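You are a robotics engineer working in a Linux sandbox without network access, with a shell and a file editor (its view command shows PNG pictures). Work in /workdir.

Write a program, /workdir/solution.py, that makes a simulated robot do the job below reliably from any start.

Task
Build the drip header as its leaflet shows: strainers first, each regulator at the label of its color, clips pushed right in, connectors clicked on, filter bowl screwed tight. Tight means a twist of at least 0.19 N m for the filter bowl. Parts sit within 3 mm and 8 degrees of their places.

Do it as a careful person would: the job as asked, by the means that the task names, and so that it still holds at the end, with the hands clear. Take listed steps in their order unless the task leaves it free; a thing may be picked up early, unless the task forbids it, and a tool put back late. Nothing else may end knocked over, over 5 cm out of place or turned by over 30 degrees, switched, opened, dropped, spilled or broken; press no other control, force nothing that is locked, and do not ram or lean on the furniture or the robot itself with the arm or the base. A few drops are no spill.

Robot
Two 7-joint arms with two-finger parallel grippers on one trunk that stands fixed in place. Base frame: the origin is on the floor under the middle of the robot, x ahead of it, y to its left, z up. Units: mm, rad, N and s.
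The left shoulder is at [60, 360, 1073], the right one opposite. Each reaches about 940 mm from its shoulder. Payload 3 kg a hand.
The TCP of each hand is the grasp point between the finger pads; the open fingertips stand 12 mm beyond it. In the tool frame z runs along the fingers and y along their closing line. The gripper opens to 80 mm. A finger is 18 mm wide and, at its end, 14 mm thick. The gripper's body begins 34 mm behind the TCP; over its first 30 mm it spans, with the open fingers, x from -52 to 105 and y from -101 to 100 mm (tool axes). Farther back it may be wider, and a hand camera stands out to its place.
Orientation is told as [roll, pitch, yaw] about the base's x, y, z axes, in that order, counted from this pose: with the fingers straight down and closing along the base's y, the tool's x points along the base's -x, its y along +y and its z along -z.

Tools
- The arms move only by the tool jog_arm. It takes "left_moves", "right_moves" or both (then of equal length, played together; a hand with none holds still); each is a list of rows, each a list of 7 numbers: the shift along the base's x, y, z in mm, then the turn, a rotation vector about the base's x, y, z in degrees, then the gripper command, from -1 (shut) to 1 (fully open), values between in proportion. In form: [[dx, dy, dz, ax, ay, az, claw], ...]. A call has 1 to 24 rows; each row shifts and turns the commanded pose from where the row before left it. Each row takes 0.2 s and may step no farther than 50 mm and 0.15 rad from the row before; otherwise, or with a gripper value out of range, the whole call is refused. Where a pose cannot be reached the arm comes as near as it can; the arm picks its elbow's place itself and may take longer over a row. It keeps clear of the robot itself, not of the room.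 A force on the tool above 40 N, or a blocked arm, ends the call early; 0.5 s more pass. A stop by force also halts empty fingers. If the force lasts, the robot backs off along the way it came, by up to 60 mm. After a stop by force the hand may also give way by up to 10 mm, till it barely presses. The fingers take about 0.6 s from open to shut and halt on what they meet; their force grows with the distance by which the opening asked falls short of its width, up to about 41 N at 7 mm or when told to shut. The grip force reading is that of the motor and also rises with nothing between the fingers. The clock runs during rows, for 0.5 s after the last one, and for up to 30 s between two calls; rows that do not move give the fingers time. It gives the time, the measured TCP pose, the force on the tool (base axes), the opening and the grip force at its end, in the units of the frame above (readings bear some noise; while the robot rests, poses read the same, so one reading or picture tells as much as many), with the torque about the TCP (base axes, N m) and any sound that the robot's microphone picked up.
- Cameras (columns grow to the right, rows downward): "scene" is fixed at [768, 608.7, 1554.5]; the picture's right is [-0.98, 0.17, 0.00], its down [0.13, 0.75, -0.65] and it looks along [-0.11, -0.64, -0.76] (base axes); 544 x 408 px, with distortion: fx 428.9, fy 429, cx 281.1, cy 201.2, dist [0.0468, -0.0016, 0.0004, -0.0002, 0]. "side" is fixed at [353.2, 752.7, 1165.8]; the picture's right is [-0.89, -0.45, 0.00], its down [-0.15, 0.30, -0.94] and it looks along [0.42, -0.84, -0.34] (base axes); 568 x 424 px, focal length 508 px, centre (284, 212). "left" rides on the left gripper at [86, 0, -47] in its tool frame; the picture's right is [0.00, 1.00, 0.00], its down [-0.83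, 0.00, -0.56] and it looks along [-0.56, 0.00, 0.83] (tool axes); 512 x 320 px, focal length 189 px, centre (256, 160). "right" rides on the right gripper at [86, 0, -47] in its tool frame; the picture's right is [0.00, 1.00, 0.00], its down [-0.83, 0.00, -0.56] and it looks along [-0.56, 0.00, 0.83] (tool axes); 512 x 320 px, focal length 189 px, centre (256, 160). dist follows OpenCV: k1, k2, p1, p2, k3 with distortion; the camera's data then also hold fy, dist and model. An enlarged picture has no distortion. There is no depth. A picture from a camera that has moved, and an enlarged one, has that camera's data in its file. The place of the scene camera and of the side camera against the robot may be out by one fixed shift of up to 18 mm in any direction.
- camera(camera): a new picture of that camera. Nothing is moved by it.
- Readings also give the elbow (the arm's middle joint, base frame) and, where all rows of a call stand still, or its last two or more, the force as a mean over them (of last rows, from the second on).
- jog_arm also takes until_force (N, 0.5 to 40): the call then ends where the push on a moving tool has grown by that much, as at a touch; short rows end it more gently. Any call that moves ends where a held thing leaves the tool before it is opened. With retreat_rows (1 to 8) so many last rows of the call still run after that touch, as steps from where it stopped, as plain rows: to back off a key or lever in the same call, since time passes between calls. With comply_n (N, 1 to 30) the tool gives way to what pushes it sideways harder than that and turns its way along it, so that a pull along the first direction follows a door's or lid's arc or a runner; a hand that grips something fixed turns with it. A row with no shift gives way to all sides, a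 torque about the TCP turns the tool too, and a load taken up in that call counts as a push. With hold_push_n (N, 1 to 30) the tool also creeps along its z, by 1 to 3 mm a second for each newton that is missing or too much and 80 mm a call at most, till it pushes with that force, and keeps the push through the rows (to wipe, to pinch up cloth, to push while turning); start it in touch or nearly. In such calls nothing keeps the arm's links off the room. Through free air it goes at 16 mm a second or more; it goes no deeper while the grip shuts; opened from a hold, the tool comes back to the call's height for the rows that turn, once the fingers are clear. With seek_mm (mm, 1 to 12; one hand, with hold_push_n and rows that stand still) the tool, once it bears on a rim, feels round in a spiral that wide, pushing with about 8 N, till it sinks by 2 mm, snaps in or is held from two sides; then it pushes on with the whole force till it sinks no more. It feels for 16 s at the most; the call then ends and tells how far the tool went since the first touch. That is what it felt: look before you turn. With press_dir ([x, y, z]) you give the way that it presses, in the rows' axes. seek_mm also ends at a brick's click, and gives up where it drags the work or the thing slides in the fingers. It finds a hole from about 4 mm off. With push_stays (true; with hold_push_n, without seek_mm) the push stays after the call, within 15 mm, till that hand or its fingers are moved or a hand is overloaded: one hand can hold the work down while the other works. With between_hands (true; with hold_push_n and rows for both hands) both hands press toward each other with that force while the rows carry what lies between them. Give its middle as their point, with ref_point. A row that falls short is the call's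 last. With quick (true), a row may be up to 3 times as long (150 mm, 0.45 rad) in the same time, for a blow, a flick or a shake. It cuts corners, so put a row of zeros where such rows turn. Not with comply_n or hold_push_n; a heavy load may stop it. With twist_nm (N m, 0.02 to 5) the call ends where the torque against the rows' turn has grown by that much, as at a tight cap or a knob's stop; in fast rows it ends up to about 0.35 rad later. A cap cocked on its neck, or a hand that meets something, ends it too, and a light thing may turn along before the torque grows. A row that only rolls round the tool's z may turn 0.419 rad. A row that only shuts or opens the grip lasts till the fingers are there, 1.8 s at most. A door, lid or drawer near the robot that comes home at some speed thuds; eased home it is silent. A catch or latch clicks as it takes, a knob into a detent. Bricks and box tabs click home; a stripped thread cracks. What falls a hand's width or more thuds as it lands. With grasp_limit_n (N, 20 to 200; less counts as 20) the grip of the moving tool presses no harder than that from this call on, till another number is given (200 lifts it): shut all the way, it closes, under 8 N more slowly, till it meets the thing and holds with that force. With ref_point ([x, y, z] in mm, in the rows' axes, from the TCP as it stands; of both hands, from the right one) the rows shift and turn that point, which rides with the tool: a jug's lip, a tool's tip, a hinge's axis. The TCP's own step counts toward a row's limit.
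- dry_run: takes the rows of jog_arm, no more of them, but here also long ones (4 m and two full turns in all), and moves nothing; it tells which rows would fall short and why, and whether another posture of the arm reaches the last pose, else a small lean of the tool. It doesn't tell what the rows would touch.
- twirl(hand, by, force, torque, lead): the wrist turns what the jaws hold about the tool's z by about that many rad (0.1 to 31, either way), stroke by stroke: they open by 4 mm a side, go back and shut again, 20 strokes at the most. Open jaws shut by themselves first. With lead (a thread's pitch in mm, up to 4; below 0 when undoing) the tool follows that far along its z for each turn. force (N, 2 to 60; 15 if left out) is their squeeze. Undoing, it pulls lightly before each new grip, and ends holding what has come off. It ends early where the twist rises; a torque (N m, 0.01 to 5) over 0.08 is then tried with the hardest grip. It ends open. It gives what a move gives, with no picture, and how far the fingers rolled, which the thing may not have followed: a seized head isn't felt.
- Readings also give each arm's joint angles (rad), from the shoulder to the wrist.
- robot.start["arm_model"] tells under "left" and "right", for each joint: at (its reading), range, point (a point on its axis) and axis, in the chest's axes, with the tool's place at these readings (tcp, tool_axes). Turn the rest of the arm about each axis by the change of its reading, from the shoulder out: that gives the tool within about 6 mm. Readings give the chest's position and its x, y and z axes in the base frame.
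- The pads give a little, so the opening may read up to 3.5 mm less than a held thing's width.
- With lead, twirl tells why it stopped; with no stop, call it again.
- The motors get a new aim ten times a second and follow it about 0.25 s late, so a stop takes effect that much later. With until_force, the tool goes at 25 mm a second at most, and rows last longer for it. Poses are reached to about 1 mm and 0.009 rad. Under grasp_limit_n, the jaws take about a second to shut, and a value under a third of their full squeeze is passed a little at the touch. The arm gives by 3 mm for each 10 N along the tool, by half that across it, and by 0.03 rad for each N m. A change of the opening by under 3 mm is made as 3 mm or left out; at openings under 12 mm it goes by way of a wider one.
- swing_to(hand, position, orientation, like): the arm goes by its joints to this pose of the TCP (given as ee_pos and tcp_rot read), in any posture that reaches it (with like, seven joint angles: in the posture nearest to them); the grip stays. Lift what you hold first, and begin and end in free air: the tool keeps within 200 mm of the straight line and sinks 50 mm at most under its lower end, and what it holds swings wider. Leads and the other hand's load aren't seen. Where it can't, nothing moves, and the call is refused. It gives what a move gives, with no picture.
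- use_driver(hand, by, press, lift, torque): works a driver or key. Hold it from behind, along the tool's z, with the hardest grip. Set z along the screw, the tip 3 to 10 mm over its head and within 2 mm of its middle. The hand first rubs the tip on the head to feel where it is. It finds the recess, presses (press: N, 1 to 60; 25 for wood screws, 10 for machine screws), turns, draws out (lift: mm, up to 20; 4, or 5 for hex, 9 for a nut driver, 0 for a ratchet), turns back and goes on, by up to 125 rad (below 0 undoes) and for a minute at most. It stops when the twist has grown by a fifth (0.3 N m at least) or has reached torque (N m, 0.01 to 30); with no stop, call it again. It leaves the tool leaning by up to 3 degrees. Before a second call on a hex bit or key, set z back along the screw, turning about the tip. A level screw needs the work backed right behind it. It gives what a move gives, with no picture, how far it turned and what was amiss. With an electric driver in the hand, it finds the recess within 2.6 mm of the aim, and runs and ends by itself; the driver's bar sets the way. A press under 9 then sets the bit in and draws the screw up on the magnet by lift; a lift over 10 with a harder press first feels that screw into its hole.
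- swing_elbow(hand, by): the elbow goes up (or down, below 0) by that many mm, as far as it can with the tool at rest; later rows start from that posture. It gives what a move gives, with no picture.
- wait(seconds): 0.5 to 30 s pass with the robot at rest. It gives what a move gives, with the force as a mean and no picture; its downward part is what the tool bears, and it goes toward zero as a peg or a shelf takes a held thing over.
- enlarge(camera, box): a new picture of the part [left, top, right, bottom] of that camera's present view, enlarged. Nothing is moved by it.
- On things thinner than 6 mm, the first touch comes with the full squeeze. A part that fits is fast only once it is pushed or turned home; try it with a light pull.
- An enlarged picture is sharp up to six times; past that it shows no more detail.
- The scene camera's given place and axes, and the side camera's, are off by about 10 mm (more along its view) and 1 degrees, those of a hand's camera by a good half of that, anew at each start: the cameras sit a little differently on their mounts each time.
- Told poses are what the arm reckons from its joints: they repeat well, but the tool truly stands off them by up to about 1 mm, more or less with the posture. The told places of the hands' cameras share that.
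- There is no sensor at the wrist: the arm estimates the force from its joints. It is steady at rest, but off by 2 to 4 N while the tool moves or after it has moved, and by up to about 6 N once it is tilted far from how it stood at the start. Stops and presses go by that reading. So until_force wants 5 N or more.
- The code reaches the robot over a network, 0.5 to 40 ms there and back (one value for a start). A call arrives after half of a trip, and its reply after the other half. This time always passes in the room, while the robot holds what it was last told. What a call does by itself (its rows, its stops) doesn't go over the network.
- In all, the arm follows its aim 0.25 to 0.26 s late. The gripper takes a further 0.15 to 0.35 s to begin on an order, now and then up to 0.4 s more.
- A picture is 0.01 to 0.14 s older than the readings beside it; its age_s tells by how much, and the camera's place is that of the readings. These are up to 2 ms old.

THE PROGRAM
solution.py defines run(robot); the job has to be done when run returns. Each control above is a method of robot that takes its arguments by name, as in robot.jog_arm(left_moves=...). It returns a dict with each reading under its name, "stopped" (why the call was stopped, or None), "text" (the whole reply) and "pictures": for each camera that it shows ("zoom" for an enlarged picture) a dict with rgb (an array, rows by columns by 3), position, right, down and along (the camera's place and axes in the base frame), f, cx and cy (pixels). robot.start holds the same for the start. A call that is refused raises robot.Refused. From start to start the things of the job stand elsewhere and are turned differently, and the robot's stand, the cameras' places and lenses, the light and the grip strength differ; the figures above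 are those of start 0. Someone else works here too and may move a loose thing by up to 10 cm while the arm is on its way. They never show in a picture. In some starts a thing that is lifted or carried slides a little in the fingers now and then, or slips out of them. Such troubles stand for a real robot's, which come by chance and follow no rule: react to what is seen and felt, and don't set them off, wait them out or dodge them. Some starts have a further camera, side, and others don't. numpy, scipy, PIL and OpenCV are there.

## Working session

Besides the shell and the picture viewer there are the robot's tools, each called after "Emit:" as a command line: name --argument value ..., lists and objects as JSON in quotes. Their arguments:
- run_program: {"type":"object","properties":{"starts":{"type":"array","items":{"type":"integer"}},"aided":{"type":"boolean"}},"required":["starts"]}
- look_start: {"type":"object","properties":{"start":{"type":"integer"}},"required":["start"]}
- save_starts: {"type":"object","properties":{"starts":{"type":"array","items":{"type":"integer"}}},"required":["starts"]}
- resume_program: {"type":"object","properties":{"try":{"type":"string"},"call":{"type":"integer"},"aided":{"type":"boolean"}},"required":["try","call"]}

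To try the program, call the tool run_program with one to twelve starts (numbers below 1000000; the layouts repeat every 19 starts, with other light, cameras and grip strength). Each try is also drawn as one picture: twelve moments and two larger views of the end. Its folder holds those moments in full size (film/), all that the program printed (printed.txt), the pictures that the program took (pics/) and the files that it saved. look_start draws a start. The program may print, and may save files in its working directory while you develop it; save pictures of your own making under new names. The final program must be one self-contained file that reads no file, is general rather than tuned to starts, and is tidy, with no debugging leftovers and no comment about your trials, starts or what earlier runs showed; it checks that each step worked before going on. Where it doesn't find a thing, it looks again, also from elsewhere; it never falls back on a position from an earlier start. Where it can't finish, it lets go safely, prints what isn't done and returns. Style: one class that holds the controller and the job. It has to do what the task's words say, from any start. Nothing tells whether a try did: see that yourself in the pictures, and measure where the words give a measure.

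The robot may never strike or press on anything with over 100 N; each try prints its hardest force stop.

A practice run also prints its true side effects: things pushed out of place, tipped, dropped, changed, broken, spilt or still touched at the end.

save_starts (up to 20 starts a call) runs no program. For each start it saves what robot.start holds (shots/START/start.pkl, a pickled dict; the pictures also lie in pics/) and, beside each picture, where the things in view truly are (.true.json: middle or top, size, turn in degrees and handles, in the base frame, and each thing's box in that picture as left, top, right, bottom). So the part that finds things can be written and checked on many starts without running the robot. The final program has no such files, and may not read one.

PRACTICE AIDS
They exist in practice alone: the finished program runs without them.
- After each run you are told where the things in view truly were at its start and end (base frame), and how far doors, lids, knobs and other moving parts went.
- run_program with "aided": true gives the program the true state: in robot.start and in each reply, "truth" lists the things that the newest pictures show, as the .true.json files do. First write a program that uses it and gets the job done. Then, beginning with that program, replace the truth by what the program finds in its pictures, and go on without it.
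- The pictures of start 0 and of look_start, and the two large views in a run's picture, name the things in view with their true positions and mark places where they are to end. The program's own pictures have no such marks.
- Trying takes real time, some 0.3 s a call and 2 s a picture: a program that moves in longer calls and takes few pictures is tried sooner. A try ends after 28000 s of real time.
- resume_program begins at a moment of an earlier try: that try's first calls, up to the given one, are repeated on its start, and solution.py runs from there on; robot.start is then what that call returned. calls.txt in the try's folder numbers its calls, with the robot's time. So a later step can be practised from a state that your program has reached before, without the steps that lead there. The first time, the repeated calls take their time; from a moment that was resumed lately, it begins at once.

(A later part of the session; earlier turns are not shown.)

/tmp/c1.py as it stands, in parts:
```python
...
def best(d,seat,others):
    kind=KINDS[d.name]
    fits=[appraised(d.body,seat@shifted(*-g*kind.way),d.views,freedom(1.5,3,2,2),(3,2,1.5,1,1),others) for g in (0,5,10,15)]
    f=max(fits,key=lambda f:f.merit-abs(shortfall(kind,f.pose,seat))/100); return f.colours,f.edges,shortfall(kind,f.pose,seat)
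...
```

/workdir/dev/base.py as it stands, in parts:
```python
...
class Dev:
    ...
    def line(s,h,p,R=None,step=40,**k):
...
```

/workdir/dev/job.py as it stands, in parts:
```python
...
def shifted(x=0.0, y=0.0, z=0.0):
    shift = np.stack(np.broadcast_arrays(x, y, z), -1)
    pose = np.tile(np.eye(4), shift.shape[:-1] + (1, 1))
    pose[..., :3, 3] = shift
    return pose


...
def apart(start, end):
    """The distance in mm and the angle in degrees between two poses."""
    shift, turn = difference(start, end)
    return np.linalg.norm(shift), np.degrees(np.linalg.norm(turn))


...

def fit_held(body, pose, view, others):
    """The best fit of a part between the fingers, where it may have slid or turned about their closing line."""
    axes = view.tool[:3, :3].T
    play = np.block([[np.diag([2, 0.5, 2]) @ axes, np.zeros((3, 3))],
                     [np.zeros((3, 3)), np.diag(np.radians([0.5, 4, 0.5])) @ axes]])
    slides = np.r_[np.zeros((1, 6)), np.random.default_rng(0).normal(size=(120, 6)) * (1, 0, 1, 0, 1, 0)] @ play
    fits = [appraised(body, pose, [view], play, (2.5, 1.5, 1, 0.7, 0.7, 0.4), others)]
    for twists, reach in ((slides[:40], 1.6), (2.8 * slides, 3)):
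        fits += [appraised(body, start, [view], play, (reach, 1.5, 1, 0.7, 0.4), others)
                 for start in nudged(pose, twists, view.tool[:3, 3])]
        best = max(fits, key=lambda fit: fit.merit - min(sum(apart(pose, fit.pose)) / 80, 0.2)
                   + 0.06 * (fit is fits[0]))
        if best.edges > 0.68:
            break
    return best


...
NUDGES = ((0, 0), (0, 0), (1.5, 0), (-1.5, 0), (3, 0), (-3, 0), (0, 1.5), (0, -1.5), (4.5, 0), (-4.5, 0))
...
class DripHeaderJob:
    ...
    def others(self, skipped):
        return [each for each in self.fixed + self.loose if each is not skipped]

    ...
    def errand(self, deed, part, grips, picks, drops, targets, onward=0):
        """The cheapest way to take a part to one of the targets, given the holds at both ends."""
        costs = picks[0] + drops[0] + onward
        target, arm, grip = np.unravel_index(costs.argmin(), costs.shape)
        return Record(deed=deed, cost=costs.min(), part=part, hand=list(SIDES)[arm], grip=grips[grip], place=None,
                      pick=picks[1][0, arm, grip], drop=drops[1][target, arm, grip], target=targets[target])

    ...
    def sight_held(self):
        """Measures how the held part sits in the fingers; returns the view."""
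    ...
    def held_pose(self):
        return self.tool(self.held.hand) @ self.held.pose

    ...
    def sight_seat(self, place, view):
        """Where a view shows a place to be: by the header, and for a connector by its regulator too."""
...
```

```bash
cd /workdir; sed -n 340,670p src/p9_job.py; cat /tmp/ev.py; cat dev/slides.py
```

```text
            tools = shifted(z=overlap(heights, ways, np.r_[hand_points(grip.opening), corners]) + 1) @ ways
            falls, ups = placed(tools, corners)[..., 2].min(1) - self.bench, (tools @ inverted(grip.pose))[:, 2]
            costs = strains(list(self.arms.values())[arm], tools) + falls / 3 + 30 * (np.abs(ups[:, 0]) - ups[:, 2])
            drops[0][0, arm, index], drops[1][0, arm, index] = costs.min(), tools[costs.argmin()]
        errand = self.errand(self.set_down, part, part.kind.grips, picks, drops, [None])
        errand.target = errand.drop @ inverted(errand.grip.pose)
        return errand

    def dragging(self, part, spot):
        """The errand that draws a part along the bench by a spot on its top, best to where it can be gripped."""
        reliefs, lying = self.reliefs(part), part.body.round and abs(part.pose[2, 2]) < 0.7
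        ways = unit(np.outer([1, -1], part.pose[:3, 2] * (1, 1, 0))) if lying else ring(1, 0, 8)
        shifts = shifted(*(np.arange(5, 95, 5)[:, None, None] * ways).reshape(-1, 3).T)
        shrunk = cv2.erode(reliefs[0], np.ones((7, 7)))
        blocked = overlap(shrunk, shifts @ part.pose, part.body.points).reshape(-1, len(ways)) > 4
        picks = self.holds(FINGERTIPS, shifted(*spot)[None], reliefs)
        ends = shifts[:, None, None] @ picks[1]
        costs = np.stack([strains(arm, tools) + crowding(reliefs, tools, FINGERTIPS.grips[0]) for arm, tools
                          in zip(self.arms.values(), ends.swapaxes(0, 1).reshape(len(SIDES), -1, 4, 4))])
        costs = np.maximum.accumulate(costs.reshape(len(SIDES), *blocked.shape, -1), 1)
        costs[:, np.logical_or.accumulate(blocked)] = costs[:, :4] = np.inf
        costs = costs.reshape(len(SIDES), len(shifts), -1).swapaxes(0, 1)
        onward, fit = np.zeros((len(shifts), 1, 1)), np.isfinite(costs + picks[0]).any((1, 2))
        onward[fit] = self.holds(part.kind, shifts[fit] @ part.pose, reliefs)[0].min((1, 2), keepdims=True)
        onward = 3 * onward.clip(max=20) + shifts[:, :1, 3:] / 30
        return self.errand(self.drag, part, FINGERTIPS.grips, picks, (costs, ends), shifts @ part.pose, onward)

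    # ------------------------------------------------------------ handling

    def approach(self, errand):
        """Looks at a part anew while the hand comes down over it; returns the pose in which to take it."""
        hand, part = errand.hand, errand.part
        hold, views, fit = inverted(part.pose) @ errand.pick, [], part
        self.travel(hand, errand.pick, 110 * UP, errand.grip.opening)
        for height in (45, 30):
            views.append(self.look(hand, placed(fit.pose, part.body.corners), 2.5))
            starts = [fit.pose, climb(part.body, fit.pose[None], views, freedom(3, 0), 5)]
            fit = max([appraised(part.body, start, views, freedom(2, 3, 1, 2), (3, 2, 1.5, 1, 1), self.others(part))
                       for start in starts], key=lambda fit: fit.edges)
            log(" hover", *difference(part.pose, fit.pose), fit.colours, fit.edges)
            dump("hover", part.name, fit.pose, views, self.others(part)) if height == 30 or not (fit.edges > 0.6 and fit.colours > 0.1) else 0
            require(fit.edges > 0.6 and fit.colours > 0.1, f"the {part.name} is not where it was")
            pick = slanted(part, self.grounded(fit) @ hold, errand.pick[2, 1])
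            self.move(hand, shifted(z=height) @ pick, within=height / 50)
        part.pose = self.grounded(fit)
        return pick

    def grasp(self, errand, pose):
        hand, part = errand.hand, errand.part
        self.press(hand, pose, 8)
        require(apart(self.tool(hand), pose)[0] < 3, f"something is in the way of the {part.name}")
        self.held = Record(hand=hand, part=part, body=part.body, grip=errand.grip,
                           pose=inverted(self.tool(hand)) @ part.pose)
        self.set_opening(hand, 0)
        self.check_grip()

    def fetch(self, errand):
        self.grasp(errand, self.approach(errand))
        self.loose = [other for other in self.loose if other is not errand.part]
        self.move(errand.hand, shifted(z=25) @ self.tool(errand.hand), step=8)

    def gripping(self):
        return -4 < self.readings[self.held.hand + "_opening"] - self.held.grip.width < 2

    def check_grip(self):
        log(" grip", self.readings[self.held.hand + "_opening"], self.readings[self.held.hand + "_finger_force"])
        require(self.gripping(), f"the {self.held.part.name} is not in the fingers")

    def sight_held(self):
        """Measures how the held part sits in the fingers; returns the view."""
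        held, tool = self.held, self.tool(self.held.hand)
        self.check_grip()
        view = self.look(held.hand, placed(self.held_pose(), held.body.corners), 2)
        dump("held", held.part.name, self.held_pose(), [view], self.others(None))
        fit = fit_held(held.body, self.held_pose(), view, self.others(None))
        log(" held", tool[:3, :3].T @ (middle(held.body, fit.pose) - middle(held.body, self.held_pose())), np.degrees(tool[:3, :3].T @ difference(self.held_pose(), fit.pose)[1]), fit.edges, fit.colours)
        require(fit.edges > 0.3, f"the {held.part.name} sits askew in the fingers")
        held.pose = inverted(tool) @ fit.pose
        return view

    def held_pose(self):
        return self.tool(self.held.hand) @ self.held.pose

    def holding_at(self, target, short=0):
        """The tool's pose, turned no more than need be, that has the held part short of a target by some mm."""
        pose, target = self.held_pose(), target @ shifted(*-short * self.held.part.kind.way)
        if self.held.body.round:
            turn = np.cross(pose[:3, 2], target[:3, 2])
            target = nudged(pose, np.r_[target[:3, 3] - pose[:3, 3], turn], pose[:3, 3])
        return target @ inverted(self.held.pose)

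    def let_go(self):
        self.held.part.pose = self.held_pose()
        held, self.held = self.held, None
        self.set_opening(held.hand, held.grip.opening)
        self.move(held.hand, shifted(z=60) @ self.tool(held.hand), step=20)

    def set_down(self, errand):
        hand, part = errand.hand, errand.part
        self.fetch(errand)
        self.travel(hand, errand.drop, 25 * UP)
        self.sight_held()
        self.move(hand, self.holding_at(shifted(z=10) @ errand.target))
        self.press(hand, self.holding_at(shifted(z=-0.5) @ errand.target), 6)
        self.let_go()
        self.loose.append(part)
        self.surveyed = any(abs(rest[2, 2] - errand.target[2, 2]) < 0.01 for rest in part.kind.rests)

    def drag(self, errand):
        hand, shift = errand.hand, difference(errand.pick, errand.drop)[0]
        self.press(hand, shifted(z=-8) @ self.approach(errand), 5)
        self.surveyed = False
        for pose in shifted(*np.outer(shift, np.linspace(0.1, 1, 10))) @ self.tool(hand):
            if self.jog(hand, self.rows(hand, [pose], 5, 0.1), hold_push_n=12, press_dir=DOWN.tolist()):
                break
        self.move(hand, shifted(z=50) @ self.tool(hand), step=15)

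    def free_hand(self):
        """Puts whatever is still in the fingers down on the bare bench."""
        held = self.held
        self.set_opening(held.hand, 0)
        if self.readings[held.hand + "_opening"] > 2.5:
            kind, arm = held.part.kind, list(SIDES).index(held.hand)
            spare = self.spare_poses(kind, self.tool(held.hand)[:3, 3], None)
            costs, tools = self.holds(kind, spare, self.reliefs(), [grip is held.grip for grip in kind.grips])
            best, grip = np.unravel_index(costs[:, arm].argmin(), costs[:, arm].shape)
            require(np.isfinite(costs[best, arm, grip]), f"there is no room to put the {held.part.name} down")
            self.travel(held.hand, tools[best, arm, grip], 25 * UP)
            self.press(held.hand, tools[best, arm, grip], 6)
        self.let_go()

    # ------------------------------------------------------------ mounting

    def sight_seat(self, place, view):
        """Where a view shows a place to be: by the header, and for a connector by its regulator too."""
        seat, correction = self.header.pose @ place.seat, self.headers[view.hand] @ inverted(self.header.pose)
        for base in self.fixed:
            beneath = place.name == "connector" and "regulator" in base.name and apart(base.pose, seat)[0] < 60
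            if base is self.header or beneath:
                near = [*self.others(base), Record(body=self.held.body, pose=self.held_pose())]
                pose, edges = fit_edges(base.body, correction @ base.pose, [view], freedom(0.8, 0.1, 0.5),
                                        (2, 1.5, 1, 1), near)
                log(" base", (pose @ inverted(base.pose) @ seat - correction @ seat)[:3, 3], edges)
                correction = pose @ inverted(base.pose) if edges > 0.6 else correction
        return correction @ seat

    def push_home(self, seat):
        """Eases the held part past the rim, then pushes it; returns whether it is in far enough to be let go."""
        hand, kind = self.held.hand, self.held.part.kind
        for short in (kind.short + 6, kind.short):
            if self.press(hand, self.holding_at(seat, short), 8):
                break
        log(" eased", shortfall(kind, self.held_pose(), seat), np.array(self.readings[hand + "_force"]))
        for _ in range(2):
            if kind.push and shortfall(kind, self.held_pose(), seat) < kind.entered:
                self.press(hand, self.holding_at(seat, -kind.push), kind.push)
                log(" pushed", shortfall(kind, self.held_pose(), seat), np.array(self.readings[hand + "_force"]), [l for l in self.readings["text"].split("\n") if "heard" in l])
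            if "heard: snap" in self.readings["text"] or shortfall(kind, self.held_pose(), seat) < 2:
                return True
        return shortfall(kind, self.held_pose(), seat) < kind.caught

    def insert(self, errand):
        """Takes a part to its place, lines it up, pushes it home and lets go."""
        hand, part, kind = errand.hand, errand.part, errand.part.kind
        self.fetch(errand)
        self.travel(hand, errand.drop, (kind.short - kind.clear) * kind.way)
        sideways = (errand.drop @ inverted(errand.grip.pose))[:3, [axis for axis in (0, 2, 1) if not kind.way[axis]]]
        for nudge in NUDGES:
            seat = shifted(*sideways @ nudge) @ self.sight_seat(errand.place, self.sight_held())
            self.move(hand, self.holding_at(seat, kind.clear - 5), within=0.4)
            if self.push_home(seat):
                self.let_go()
                require(self.confirm(errand), f"the {part.name} is not at its place")
                return
            self.move(hand, self.holding_at(seat, kind.clear), step=10)
        raise RuntimeError(f"the {part.name} does not go into its place")

    def sight_mounted(self, hand, part, seat):
        """The best fit of a part at a seat, or on the way into it, in new pictures from two places."""
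        views = [self.look(hand, placed(seat, part.body.corners), 2.5)]
        self.jog(hand, self.rows(hand, [shifted(-45, 0, 20) @ self.tool(hand)], 25, 0.1) + self.rest(hand))
        views.append(self.look(hand, placed(seat, part.body.corners), 2.5))
        fits = [appraised(part.body, seat @ shifted(*-gap * part.kind.way), views, freedom(1.5, 3, 2, 2),
                          (3, 2, 1.5, 1, 1), self.others(part)) for gap in (0, 5, 10, 15)]
        dump("seated", part.name, seat, views, self.others(part))
        log(" seated", *[f"{shortfall(part.kind, fit.pose, seat):.1f}:{fit.colours:.2f}/{fit.edges:.2f}" for fit in fits], *difference(seat, fits[0].pose))
        return max(fits, key=lambda fit: fit.merit - abs(shortfall(part.kind, fit.pose, seat)) / 100)

    def confirm(self, errand):
        """Looks whether a part is at its place, and takes hold again of one that stands short of its seat."""
        hand, part, place = errand.hand, errand.part, errand.place
        seat = self.headers[hand] @ place.seat
        for _ in range(3):
            fit = self.sight_mounted(hand, part, seat)
            gap = shortfall(part.kind, fit.pose, seat)
            if fit.merit < part.kind.proof or fit.colours < 0.13:
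                return False
            if gap < part.kind.short + 2.5:
                part.pose = self.header.pose @ place.seat
                self.fixed.append(part)
                self.places = [other for other in self.places if other is not place]
                return True
            part.pose = seat @ shifted(*-gap * part.kind.way)
            pose = part.pose @ inverted(errand.target) @ errand.drop
            self.move(hand, shifted(z=70) @ pose, shifted(z=35) @ pose, within=0.6)
            self.grasp(errand, pose)
            self.push_home(seat)
            self.let_go()
        raise RuntimeError(f"the {part.name} stands short of its seat")

    def remember_mishap(self, errand):
        """Makes later plans shy of the hold, at the start or the end of an errand, at which that went wrong."""
        tool = self.tool(errand.hand)
        self.mishaps.append((errand.hand, min(errand.pick, errand.drop, key=lambda pose: apart(pose, tool)[0])))

    def recover(self, errand, offset):
        """Empties the hand, sees whether a lost part has fallen into its place, and surveys the bench anew."""
        if self.held:
            self.free_hand()
        if errand and any(place is errand.place for place in self.places):
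            self.travel(errand.hand, errand.drop, 60 * UP, errand.grip.opening)
            self.confirm(errand)
        self.take_stock(self.scan(offset))

    def mount_parts(self):
        """Mounts the parts step by step; after any surprise the bench is surveyed anew."""
        errand, vain_rounds = None, 0
        while self.header is None or self.places:
            require(vain_rounds < PATIENCE, "the work does not get on")
            before, offset = len(self.places), (0, 40, -30)[vain_rounds % 3]
            try:
                if self.header is None:
                    self.get_bearings(offset)
                if not self.surveyed:
                    self.recover(errand, offset)
                errand = None
                if self.places:
                    save(self)
                    errand = self.plan([place for place in self.places if place.step == self.places[0].step])
                    log("ERRAND", self.readings["time"], errand.deed.__name__, errand.part.name, errand.hand, errand.cost, errand.place.seat[1, 3] if errand.place else errand.target[:3, 3], errand.grip.width, errand.pick[:3, 3], errand.pick[:3, 2], errand.drop[:3, 2])
                    errand.deed(errand)
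            except self.troubles as trouble:
                print("Setback:", trouble)
                log("SETBACK", self.readings["time"], trouble)
                self.surveyed = False
                if errand:
                    self.remember_mishap(errand)
            vain_rounds = vain_rounds + 1 if len(self.places) == before else 0

    def stroke_for(self, bowl):
        """The hand and its poses, clockwise round the bowl, for the longest stroke that has room."""
        reliefs, strokes = self.reliefs(bowl), []
        for hand, tilt, side in product(SIDES, (20, 35, 45, 55, 62), (1, -1)):
            grip = Record(pose=shifted(z=68) @ leaning(0, tilt, side), width=48, opening=62)
            tools = self.headers[hand] @ inverted(self.header.pose) @ bowl.pose
            tools = tools @ turned("z", np.arange(120, -121, -5)) @ grip.pose
            postures, costs = inverse(self.arms[hand], tools)
            costs += crowding(reliefs, tools, grip)
            smooth = np.abs(np.diff(postures, axis=0)).max(1) < 0.35
            strokes += [(costs[first:last + 1].max() + 80 / (last - first), hand, tools[first:last + 1])
                        for first, last in combinations(range(len(tools)), 2)
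                        if 4 <= last - first <= 16 and smooth[first:last].all()]
        cost, hand, tools = min(strokes, key=lambda stroke: stroke[0])
        log("stroke", cost, hand, len(tools), tools[0][:3, 2], tools[-1][:3, 2], tools[0][2, 0])
        require(np.isfinite(cost), "there is no room to turn the bowl")
        return hand, tools

    def turn_bowl(self, hand, tools, limit, **options):
        """Turns the bowl stroke by stroke, till three in a row are stopped or a limit in degrees is reached."""
        self.travel(hand, tools[0], opening=62)
        angle = refusals = 0
        while refusals < 3 and angle < limit:
            self.set_opening(hand, 0)
            require(self.readings[hand + "_opening"] > 40, "the bowl is not in the fingers")
            stop = self.jog(hand, self.rows(hand, tools[1:], 5, 0.065), **options)
            done = apart(tools[0], self.tool(hand))[1]
            angle, refusals = angle + done, refusals + 1 if stop else 0
            log(" turn", done, angle, bool(stop), np.array(self.readings[hand + "_wrist_torque"]), [l for l in self.readings["text"].split("\n") if "heard" in l])
            self.set_opening(hand, 62)
            self.move(hand, *tools[:round(done / 5) + 1][::-1])
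        self.move(hand, shifted(z=60) @ tools[0])
        return angle, refusals == 3

    def tighten_bowl(self):
        """Screws the bowl down till the twist rises; one that jams high on its thread is backed off first."""
        save(self)
        bowl, angle = self.fixed[-1], 0
        hand, tools = self.stroke_for(bowl)
        home = self.headers[hand] @ inverted(self.header.pose) @ bowl.pose @ shifted(z=-THREAD_DEPTH)
        for _ in range(3):
            try:
                if angle:
                    self.turn_bowl(hand, tools[::-1], angle + 90)
                angle, tight = self.turn_bowl(hand, tools, 6 * 360, twist_nm=TIGHT_TWIST)
                if tight and shortfall(bowl.kind, self.sight_mounted(hand, bowl, home).pose, home) < THREAD_DEPTH / 2:
                    return
                angle *= tight
            except self.troubles as trouble:
                print("Setback:", trouble)
                log("SETBACK", self.readings["time"], trouble)
                angle = 0
                self.set_opening(hand, 62)
        raise RuntimeError("the bowl does not get tight")

    def withdraw(self):
        """Leaves nothing in the fingers and takes both hands clear of the bench."""
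        try:
            if self.held:
                self.free_hand()
            self.park()
        except self.troubles as trouble:
            print("The hands are not clear:", trouble)

    def run(self):
        try:
            self.mount_parts()
            self.tighten_bowl()
            print("The drip header is built.")
        except self.troubles as trouble:
            missing = ", ".join(place.name for place in self.places) if self.header else "all parts"
            print(f"Not done, as {trouble}. Still to mount: {missing or 'nothing'}. The bowl is not screwed tight.")
        self.withdraw()


def run(robot):
    DripHeaderJob(robot).run()
from dumps import *
import collections
R=sum([pickle.load(open('/workdir/data/'+f,'rb')) for f in sys.argv[1:]],[])
def err(name,P,T):
    if name=='clip': d=placed(P,np.array([[25.,0,2]]))[0]-placed(T,np.array([[25.,0,2]]))[0]; l=T[:3,:3].T@d; return np.hypot(l[1],l[2]),abs(l[0])
    d=T[:3,:3].T@(P-T)[:3,3]; return np.hypot(d[0],d[1]),abs(d[2])
def choose(prior,P,S,thr,div,cap,bonus,cw=.5):
    D=np.array([sum(apart(prior,p)) for p in P]); sc=S[:,0]+cw*S[:,1]-np.minimum(D/div,cap); sc[0]+=bonus
    b=sc[:42].argmax()
    return b if S[b,0]>thr else sc.argmax()
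for par in [(0.68,80,.2,.06),(0.8,80,.2,.06),(1.1,80,.2,.06),(1.1,80,.12,.06),(1.1,150,.12,.06),(1.1,150,.08,.04),(1.1,300,.06,.04),(1.1,150,.12,.06,1)]:
    C=collections.defaultdict(list)
    for r in R:
        for tag,prior,P,S in r['cases']:
            e=err(r['name'],P[choose(prior,P,S,*par)],r['true']); C[tag,r['name'].split()[-1][:5]].append(e[0]>2 or e[1]>3)
    print(par,' | '.join(t+' '+' '.join(f'{k[1]} {sum(v)}/{len(v)}' for k,v in C.items() if k[0]==t) for t in('none','down','turn')))
# candidates of the in-hand fit from wrong priors -> data/slides.pkl
from heldset import *
def cands(body,pose,view,others):
    axes = view.tool[:3, :3].T
    play = np.block([[np.diag([2, 0.5, 2]) @ axes, np.zeros((3, 3))],[np.zeros((3, 3)), np.diag(np.radians([0.5, 4, 0.5])) @ axes]])
    slides = np.r_[np.zeros((1, 6)), np.random.default_rng(0).normal(size=(120, 6)) * (1, 0, 1, 0, 1, 0)] @ play
    fits = [appraised(body, pose, [view], play, (2.5, 1.5, 1, 0.7, 0.7, 0.4), others)]
    for twists, reach in ((slides[:40], 1.6), (2.8 * slides, 3)):
        fits += [appraised(body, start, [view], play, (reach, 1.5, 1, 0.7, 0.4), others) for start in nudged(pose, twists, view.tool[:3, 3])]
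    return np.array([f.pose for f in fits]),np.array([(f.edges,f.colours) for f in fits])
def one(f):
    r=load_one(f)
    if r is None: return None
    v=r.view; rng=np.random.default_rng(int(f[-7:-4])); tcp=v.tool[:3,3]
    others=[o for o in r.others if o.name not in('rack','header') and np.linalg.norm(o.pose[:3,3]-tcp)<90]
    P,S=cands(r.body,r.pose,v,others); out=dict(file=f,name=r.name,tool=v.tool,cases=[('none',r.pose,P,S)])
    true=P[np.argmax(S[:41,0]+S[:41,1]/2-np.array([sum(apart(r.pose,p)) for p in P[:41]])/80)]
    out['true']=true
    for tag,tw in (('down',np.r_[0,0,rng.uniform(6,17),0,0,0]),('turn',np.r_[0,0,rng.uniform(0,4),np.radians(rng.choice([-1,1])*rng.uniform(8,18))*v.tool[:3,1]])):
        prior=nudged(r.pose,tw,tcp); out['cases'].append((tag,prior,*cands(r.body,prior,v,others)))
    return out
if __name__=='__main__':
    files=sorted(sum([glob.glob(f'/workdir/runs/{r}*/dump*.pkl') for r in sys.argv[1].split(',')],[]))[::int(sys.argv[2])]
    with Pool(2) as p: R=[r for r in p.imap(one,files,4) if r]
    pickle.dump(R,open('/workdir/data/'+sys.argv[3],'wb')); print(len(R))
```

```bash
cd /workdir; dev/py /tmp/ev.py slides.pkl; cat dev/py; cat src/p3_things.py
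```

```text
(0.68, 80, 0.2, 0.06) none strai 0/16 regul 0/17 clip 0/18 conne 1/19 scree 0/4 bowl 1/6 | down strai 10/16 regul 1/17 clip 1/18 conne 8/19 scree 0/4 bowl 5/6 | turn strai 2/16 regul 0/17 clip 0/18 conne 10/19 scree 0/4 bowl 2/6
(0.8, 80, 0.2, 0.06) none strai 0/16 regul 0/17 clip 0/18 conne 1/19 scree 0/4 bowl 1/6 | down strai 9/16 regul 1/17 clip 1/18 conne 7/19 scree 0/4 bowl 5/6 | turn strai 2/16 regul 0/17 clip 0/18 conne 9/19 scree 0/4 bowl 2/6
(1.1, 80, 0.2, 0.06) none strai 0/16 regul 0/17 clip 0/18 conne 1/19 scree 0/4 bowl 1/6 | down strai 9/16 regul 1/17 clip 1/18 conne 7/19 scree 0/4 bowl 5/6 | turn strai 2/16 regul 0/17 clip 0/18 conne 9/19 scree 0/4 bowl 2/6
(1.1, 80, 0.12, 0.06) none strai 0/16 regul 0/17 clip 0/18 conne 1/19 scree 0/4 bowl 1/6 | down strai 9/16 regul 1/17 clip 1/18 conne 7/19 scree 0/4 bowl 2/6 | turn strai 2/16 regul 0/17 clip 0/18 conne 4/19 scree 0/4 bowl 2/6
(1.1, 150, 0.12, 0.06) none strai 0/16 regul 0/17 clip 0/18 conne 1/19 scree 0/4 bowl 1/6 | down strai 9/16 regul 1/17 clip 1/18 conne 7/19 scree 0/4 bowl 1/6 | turn strai 2/16 regul 0/17 clip 0/18 conne 6/19 scree 0/4 bowl 2/6
(1.1, 150, 0.08, 0.04) none strai 0/16 regul 0/17 clip 0/18 conne 1/19 scree 0/4 bowl 1/6 | down strai 9/16 regul 1/17 clip 1/18 conne 7/19 scree 0/4 bowl 1/6 | turn strai 2/16 regul 0/17 clip 0/18 conne 4/19 scree 0/4 bowl 2/6
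(1.1, 300, 0.06, 0.04) none strai 0/16 regul 0/17 clip 0/18 conne 1/19 scree 0/4 bowl 1/6 | down strai 9/16 regul 1/17 clip 1/18 conne 7/19 scree 0/4 bowl 1/6 | turn strai 2/16 regul 0/17 clip 0/18 conne 3/19 scree 0/4 bowl 2/6
(1.1, 150, 0.12, 0.06, 1) none strai 0/16 regul 0/17 clip 0/18 conne 2/19 scree 0/4 bowl 2/6 | down strai 8/16 regul 1/17 clip 1/18 conne 7/19 scree 0/4 bowl 3/6 | turn strai 3/16 regul 0/17 clip 0/18 conne 8/19 scree 0/4 bowl 2/6
#!/bin/sh
sh /workdir/dev/build.sh
OMP_NUM_THREADS=1 OPENBLAS_NUM_THREADS=1 PYTHONPATH=$PYTHONPATH:/workdir/dev exec python3 "$@"


# ---------------------------------------------------------------- the things on the bench

SOCKETS = (0.0, -65.0, -130.0, -195.0)
FILTER = 90.0
LABEL_COLOURS = ("green", "red", "yellow", "blue")
GRIP_TILTS = (-40, -20, 0, 20, 35, 45, 55, 65, 90, 115, 135)


def header_shape(labels):
    """The header, about the foot of the first socket's axis; the labels lie toward -x."""
    pieces = [block((-59.6, 50), (-243.5, 155), (0, 17.4), "board"),
              *lathed((-233, -219, 14.1, 14.1, "dark"), (-219, 133, 12.2, 12.2, "dark"),
                      (133, 155.2, 13.1, 13.1, "yellow"), frame=shifted(z=33) @ turned("x", -90)),
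              *lathed((19, 52, 26.8, 26.8, "dark"), (52, 68.3, 20.5, 19.6, "dark"),
                      (68.3, 83.2, 9.3, 8, "dark"), frame=shifted(y=FILTER))]
    for y, label in zip(SOCKETS, labels):
        pieces += [block((-58.5, -35), (y - 28, y + 28), (18.36, 18.4), label),
                   *lathed((30, 87.1, 16.9, 16.9, "dark"), (87.1, 87.14, 11.6, 11.6, "dark"), frame=shifted(y=y))]
    return shape(pieces, 8)


def label_points(y):
    return np.array(list(product(range(-55, -38, 4), y + np.arange(-24, 25, 4), [18.4])))


def rack_shape():
    holes = [lathed((16, 16.04, 10.8, 10.8, "wood"), frame=shifted(x, y))[0] for x in (-32, 32) for y in (-32, 32)]
    return shape([block((-50, 50), (-60, 60), (0, 4), "wood"), block((-51, 51), (-51, 51), (4, 16), "wood"),
                  *holes], 8)


def regulator_shape(colour):
    return shape(lathed((0, 10.6, 9.4, 10, colour), (10.6, 17.6, 7, 7, colour), (17.6, 23.8, 9.5, 9.5, colour),
                        (23.8, 27.5, 15, 15, colour), (27.5, 55.7, 13, 13, colour),
                        (55.7, 71, 7.3, 7.5, "dark"), (71, 74, 7.5, 6.2, "dark")), 4.5)


def clip_shape():
    fork = [solid([(x, side * y, z) for x, y in ((4.5, 7.4), (4.5, 12.4), (23.5, 7.4), (23.5, 12.4),
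                                                 (28.5, 9), (28.5, 10.9)) for z in (0, 3.5)], "white")
            for side in (-1, 1)] + [block((-7.5, 4.5), (-12.4, 12.4), (0, 3.5), "white")]
    for piece in fork:
        piece.edges = [edge for edge in piece.edges if edge[:, 2].min() > 0]
    return shape([block((-28.2, -5.2), (-5.8, 5.8), (0.8, 17.4), "white"), *fork], 3)


def grip_spot(frame, width, cost, tilts=GRIP_TILTS, slant=0.4):
    """Where to hold a part: a frame for the TCP, the hand's tilts in it, and the steepest line of closing."""
    return Record(frame=frame, width=width, cost=cost, tilts=tilts, slant=slant)


def across(z, width, cost, offset=0.0, slant=0.15):
    """A spot where the fingers close across a round part, with the TCP offset toward the hand."""
    return grip_spot(shifted(-offset, 0, z), width, cost, slant=slant)


def endwise(length):
    """The spots where the fingers close on the two ends of a round part."""
    frame = shifted(z=length / 2) @ turned("x", 90)
    return [grip_spot(frame @ shifted(x, 0, 4.5), length, 5 + abs(x) / 3, [0], 0.15) for x in (0, -5, 5)]


def clip_spots():
    """The spots where the fingers close on a clip's handle and, if it has tumbled, on its whole length."""
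    whole = [shifted(0.2, 0, 7) @ inverted(rest) @ shifted(0, 4, 6.7) @ turned("z", 90) for rest in TUMBLED]
    return [grip_spot(shifted(-22, 0, 16.8), 11.6, 0), grip_spot(shifted(-12, 0, 18.5), 11.6, 4),
            *[grip_spot(shifted(-16.7, 0, 19) @ turned("z", yaw), 23, 5) for yaw in (-90, 90)],
            *[grip_spot(frame, 56.7, 6, (-40, -20, 20, 40)) for frame in whole]]


def grips_at(body, spots):
    """The grips in which only the pads touch a part; those cost more that have the camera see it end on."""
    grips = []
    for spot in spots:
        for tilt, side in product(spot.tilts, (1, -1)):
            pose = spot.frame @ leaning(0, tilt, side)
            x, y, z = placed(inverted(pose), hull_points(body)).T
            on_palm = (z < -31) & (np.abs(x) < 24)
            on_fingers = (np.abs(x) < 9.5) & (np.abs(z) < 12.5) & (np.abs(y) > spot.width / 2 + 0.5)
            off_axis = np.hypot(*(pose @ TOLD_MOUNT)[:2, 3]) / (1.5 * body.corners[:, 0].max() + 24)
            end_on = body.round * max(1 - off_axis, 0)
            cost = spot.cost + 4 * end_on + 0.5 * (side < 0) + (min(tilt, 65) / 40 - 1) ** 2
            if not (on_palm | on_fingers).any():
                grips += [Record(pose=pose, width=spot.width, opening=min(spot.width + gap, 80), slant=spot.slant,
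                                 cost=cost + extra) for gap, extra in ((14, 0), (7, 3))]
    return grips


def kind_of_part(body, rests, spots, seat, way, clear, entered, caught, proof, short=0, push=0):
    """What the job knows of a kind of part.

    rests: the ways in which it can lie on the bench; spots: where to hold it.
    seat: its x and z against its socket or the filter; way: the direction in which it goes in.
    In mm before the seat it is still free (clear), past the rim (entered), safe from falling (caught)
    and let go (short). push: the force that drives it home.
    proof: the merit that a fit at its seat needs, as the empty seat bears some likeness to it.
    """
    return Record(body=body, rests=rests, grips=grips_at(body, spots), seat=seat, way=way, clear=clear,
                  entered=entered, caught=caught, proof=proof, short=short, push=push)


STANDING, LYING, UPENDED = np.eye(4), turned("y", 90), turned("x", 180)
TUMBLED = [turned("x", 115), turned("x", -115), UPENDED]
UP, DOWN, AHEAD = np.array([0, 0, 1.0]), np.array([0, 0, -1.0]), np.array([1.0, 0, 0])
RACK = rack_shape()
KINDS = {
    **{colour + " regulator": kind_of_part(
        regulator_shape(colour), [STANDING, LYING],
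        [across(46, 26, 0, 3.5), across(72, 15, 3), across(26, 30, 4, 3), *endwise(74)],
        seat=(0, 63), way=DOWN, clear=52, entered=19, caught=12, proof=0.8, push=16) for colour in LABEL_COLOURS},
    "connector": kind_of_part(
        shape(lathed((0, 20.1, 13.45, 13.45, "yellow"), (20.1, 24.7, 12.6, 12.6, "yellow"),
                     (24.7, 26.2, 12.6, 11.1, "yellow"), (26.2, 32, 5.3, 4.4, "yellow"),
                     (32, 38, 5.7, 4.4, "yellow"), (38, 44, 5.7, 4.3, "yellow")), 4), [STANDING, LYING],
        [across(17, 26.9, 0, 3.5), across(8, 26.9, 2, 3.5), *endwise(44)],
        seat=(0, 119), way=DOWN, clear=32, entered=16.5, caught=2, proof=0.92, push=26),
    "bowl": kind_of_part(
        shape(lathed((0, 20, 25.7, 25.8, "mesh"), (20, 82.8, 24, 23.8, "pane"),
                     (82.8, 85.5, 23.8, 21.3, "glass")), 7), [STANDING, LYING, UPENDED],
        [across(68, 48, 0), across(40, 48, 2), across(15, 51.5, 4), across(45, 48, 8, 7, slant=0.55)],
        seat=(0, 63), way=DOWN, clear=78, entered=3.5, caught=3.5, proof=0.78),
    "screen": kind_of_part(
        shape(lathed((0, 8, 14.8, 14.8, "dark"), (8, 52.3, 14.35, 14.35, "steel"),
                     (52.3, 60, 14.9, 14.9, "dark"), (60, 60.04, 11, 11, "dark")), 4.5), [STANDING, LYING],
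        [across(45, 29.5, 0, 2), across(25, 29.5, 3, 2), *endwise(60)],
        seat=(0, 68), way=DOWN, clear=28, entered=10, caught=10, proof=0.92, push=10),
    "clip": kind_of_part(
        clip_shape(), [STANDING, *TUMBLED, turned("y", -90)], clip_spots(),
        seat=(-12, 77.2), way=AHEAD, clear=42, entered=24, caught=12, proof=0.7, push=22),
    "strainer": kind_of_part(
        shape(lathed((0, 1.8, 9.85, 9.85, "mesh"), (1.8, 14.8, 9.33, 9.33, "steel"), (14.8, 16.6, 9.9, 9.9, "mesh"),
                     (17.56, 17.6, 7.9, 7.9, "white"), (17.6, 54.5, 3.33, 3.33, "white"),
                     (54.5, 58.1, 3.33, 1.55, "white")), 3), [STANDING, LYING],
        [across(55, 6.8, 0), across(55, 6.8, 2, 7), across(36, 6.8, 3, 9), across(9, 19.7, 4, 7)],
        seat=(0, 44), way=DOWN, clear=55, entered=10, caught=10, proof=0.6, short=6),
}
FINGERTIPS = Record(body=Record(round=True), grips=[
    Record(pose=leaning(0, tilt, side) @ shifted(9 * side, y, -13), width=gap, opening=gap, slant=0.15,
           cost=(tilt + gap) / 30)
    for tilt in (10, 25, 35, 45, 55) for side in (1, -1) for gap, y in ((0, 0), (80, -47), (80, 47))])


def thing(name, pose):
    return Record(name=name, kind=KINDS[name], body=KINDS[name].body, pose=pose)


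def shortfall(kind, pose, seat):
    """How far a part still has to go along its way to a seat."""
    return (seat - pose)[:3, 3] @ seat[:3, :3] @ kind.way
```

```bash
cd /workdir; ls runs | tail -20; time dev/py dev/slides.py 050_start115,050_start116,050_start117,050_start110 1 slides2.pkl; sed -i 's/^for par in .*/for par in [(0.68,80,.2,.06),(0.93,200,.08,.024),(0.89,160,.1,.03),(1.1,150,.08,.04),(1.1,300,.06,.04)]:/' /tmp/ev.py; dev/py /tmp/ev.py slides.pkl slides2.pkl
```

```text
049_start95
049_start97
049_start98
049_start99
050_start100
050_start102
050_start107
050_start108
050_start110
050_start111
050_start112
050_start113
050_start114
050_start115
050_start116
050_start117
051_start108
052_start108
053_start108
054_start108
82
(0.68, 80, 0.2, 0.06) none strai 0/34 regul 0/33 clip 0/39 conne 1/37 scree 0/8 bowl 1/11 | down strai 20/34 regul 1/33 clip 2/39 conne 16/37 scree 0/8 bowl 9/11 | turn strai 6/34 regul 0/33 clip 0/39 conne 18/37 scree 1/8 bowl 6/11
(0.93, 200, 0.08, 0.024) none strai 0/34 regul 0/33 clip 0/39 conne 1/37 scree 0/8 bowl 0/11 | down strai 19/34 regul 1/33 clip 1/39 conne 15/37 scree 0/8 bowl 4/11 | turn strai 6/34 regul 0/33 clip 0/39 conne 8/37 scree 0/8 bowl 5/11
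(0.89, 160, 0.1, 0.03) none strai 0/34 regul 0/33 clip 0/39 conne 1/37 scree 0/8 bowl 0/11 | down strai 19/34 regul 1/33 clip 1/39 conne 15/37 scree 0/8 bowl 4/11 | turn strai 7/34 regul 0/33 clip 0/39 conne 8/37 scree 0/8 bowl 5/11
(1.1, 150, 0.08, 0.04) none strai 0/34 regul 0/33 clip 0/39 conne 1/37 scree 0/8 bowl 1/11 | down strai 19/34 regul 1/33 clip 1/39 conne 16/37 scree 0/8 bowl 3/11 | turn strai 6/34 regul 0/33 clip 0/39 conne 7/37 scree 0/8 bowl 5/11
(1.1, 300, 0.06, 0.04) none strai 0/34 regul 0/33 clip 0/39 conne 1/37 scree 0/8 bowl 1/11 | down strai 19/34 regul 1/33 clip 1/39 conne 16/37 scree 0/8 bowl 3/11 | turn strai 6/34 regul 0/33 clip 0/39 conne 6/37 scree 0/8 bowl 5/11
real	5m18.434s
user	10m23.461s
sys	0m0.650s
```

```bash
cd /workdir; python3 - <<'E'
import re
p='src/p4_vision.py'; s=open(p).read()
s=s.replace('''def fit_held(body, pose, view, others):
    """The best fit of a part between the fingers, where it may have slid or turned about their closing line."""
''','''def fit_held(body, pose, view, others, trust):
    """The best fit of a part between the fingers, where it may have slid or turned about their closing line.

    trust, up to 1, is how much the given pose is favoured over others.
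    """
''')
s=s.replace('''        best = max(fits, key=lambda fit: fit.merit - min(sum(apart(pose, fit.pose)) / 80, 0.2)
                   + 0.06 * (fit is fits[0]))
        if best.edges > 0.68:
''','''        best = max(fits, key=lambda fit: fit.merit
                   + trust * (0.06 * (fit is fits[0]) - min(sum(apart(pose, fit.pose)) / 80, 0.2)))
        if best.edges > 1.1 - 0.42 * trust:
''')
open(p,'w').write(s)
p='src/p9_job.py'; s=open(p).read()
s=s.replace("def sight_held(self):","def sight_held(self, trust=1.0):")
s=s.replace("fit_held(held.body, self.held_pose(), view, self.others(None))","fit_held(held.body, self.held_pose(), view, self.others(None), trust)")
s=s.replace('''        for nudge in NUDGES:
            seat = shifted(*sideways @ nudge) @ self.sight_seat(errand.place, self.sight_held())
''','''        for attempt, nudge in enumerate(NUDGES):
            view = self.sight_held(0.4 if attempt else 1.0)
            seat = shifted(*sideways @ nudge) @ self.sight_seat(errand.place, view)
''')
open(p,'w').write(s)
E
grep -n "fit_held" -r src dev/*.py | grep -v job.py:; sh dev/ship.sh; diff -r /tmp/src_049 src; cp -r src /tmp/src_055; cat dev/brief.sh
```

```text
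src/p4_vision.py:294:def fit_held(body, pose, view, others, trust):
diff -r /tmp/src_049/p1_geometry.py src/p1_geometry.py
10a11
> from scipy.ndimage import maximum_filter1d
diff -r /tmp/src_049/p3_things.py src/p3_things.py
82,83c82,84
<             end_on = body.round * max(abs(unit((pose @ TOLD_MOUNT)[:3, 3] - spot.frame[:3, 3])[2]) - 0.9, 0)
<             cost = spot.cost + 30 * end_on + 0.5 * (side < 0) + (min(tilt, 65) / 40 - 1) ** 2
---
>             off_axis = np.hypot(*(pose @ TOLD_MOUNT)[:2, 3]) / (1.5 * body.corners[:, 0].max() + 24)
>             end_on = body.round * max(1 - off_axis, 0)
>             cost = spot.cost + 4 * end_on + 0.5 * (side < 0) + (min(tilt, 65) / 40 - 1) ** 2
diff -r /tmp/src_049/p4_vision.py src/p4_vision.py
294,295c294,298
< def fit_held(body, pose, view, others):
<     """The best fit of a part between the fingers, where it may have slid or turned about their closing line."""
---
> def fit_held(body, pose, view, others, trust):
>     """The best fit of a part between the fingers, where it may have slid or turned about their closing line.
> 
>     trust, up to 1, is how much the given pose is favoured over others.
>     """
304,306c307,309
<         best = max(fits, key=lambda fit: fit.merit - min(sum(apart(pose, fit.pose)) / 80, 0.2)
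<                    + 0.06 * (fit is fits[0]))
<         if best.edges > 0.68:
---
>         best = max(fits, key=lambda fit: fit.merit
>                    + trust * (0.06 * (fit is fits[0]) - min(sum(apart(pose, fit.pose)) / 80, 0.2)))
>         if best.edges > 1.1 - 0.42 * trust:
diff -r /tmp/src_049/p9_job.py src/p9_job.py
85c85
<         """Takes a hand up, over everything along the way of its joints, and down to an offset from a pose."""
---
>         """Takes a hand along the way of its joints to an offset from a pose, in a low arch over everything."""
98,100c98,101
<         level = (path[:, 2, 3] + overlap(heights, path, bulk)).max() + 18
<         path[:, 2, 3] = np.maximum(np.linspace(start[2, 3], goal[2, 3], len(path)), level)
<         if level > start[2, 3] + 1:
---
>         needs = maximum_filter1d(path[:, 2, 3] + overlap(heights, path, bulk) + 18, 9)
>         arch = np.minimum(np.maximum.accumulate(needs), np.maximum.accumulate(needs[::-1])[::-1])
>         path[:, 2, 3] = np.maximum(np.linspace(start[2, 3], goal[2, 3], len(path)), arch)
>         if arch[0] > start[2, 3] + 1:
104c105
<         if level > goal[2, 3] + 1:
---
>         if arch[-1] > goal[2, 3] + 1:
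114,115c115,116
<     def look(self, hand, target=None, zoom=1.36):
<         """A picture by a hand's camera: around a target, or of all that lies ahead of the fingers."""
---
>     def look(self, hand, points=None, zoom=1.36):
>         """A picture by a hand's camera: wide enough for the points, or of all that lies ahead of the fingers."""
118,120c119,122
<         spot = np.array([256, 0]) if target is None else project(view, target[None])[0][0]
<         corner = np.clip(spot - FILM / zoom / 2, 0, FILM - FILM / zoom - 0.01)
<         box = np.r_[corner, corner + FILM / zoom].tolist()
---
>         spots = np.array([[256, 0]]) if points is None else np.clip(project(view, points)[0], 0, FILM)
>         size = FILM * np.clip(((np.ptp(spots, axis=0) + 30) / FILM).max(), 1 / zoom, 0.95)
>         corner = np.clip((spots.min(0) + spots.max(0) - size) / 2, 0, FILM - size - 0.01)
>         box = np.r_[corner, corner + size].tolist()
163c165
<                     own.append(self.look(hand, target, 2))
---
>                     own.append(self.look(hand, target[None], 2))
373c375
<             views.append(self.look(hand, middle(part.body, fit.pose), 2.5))
---
>             views.append(self.look(hand, placed(fit.pose, part.body.corners), 2.5))
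406c408
<     def sight_held(self):
---
>     def sight_held(self, trust=1.0):
410c412
<         view = self.look(held.hand, middle(held.body, self.held_pose()), 2)
---
>         view = self.look(held.hand, placed(self.held_pose(), held.body.corners), 2)
412c414
<         fit = fit_held(held.body, self.held_pose(), view, self.others(None))
---
>         fit = fit_held(held.body, self.held_pose(), view, self.others(None), trust)
505,506c507,509
<         for nudge in NUDGES:
<             seat = shifted(*sideways @ nudge) @ self.sight_seat(errand.place, self.sight_held())
---
>         for attempt, nudge in enumerate(NUDGES):
>             view = self.sight_held(0.4 if attempt else 1.0)
>             seat = shifted(*sideways @ nudge) @ self.sight_seat(errand.place, view)
517c520
<         views = [self.look(hand, middle(part.body, seat), 2.5)]
---
>         views = [self.look(hand, placed(seat, part.body.corners), 2.5)]
519c522
<         views.append(self.look(hand, middle(part.body, seat), 2.5))
---
>         views.append(self.look(hand, placed(seat, part.body.corners), 2.5))
# usage: brief.sh run  : errands, drops, setbacks and the stock of the part at hand
awk '/^ERRAND/{k=$4; if($5=="regulator")k=$4" "$5; print substr($0,1,75)} /^DROP|^SETBACK|^  stop|^ slid/{print substr($0,1,170)} k!="" && index($0,k" ")==1{print "   "substr($0,1,170)}' /workdir/runs/$1*/log.txt
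```

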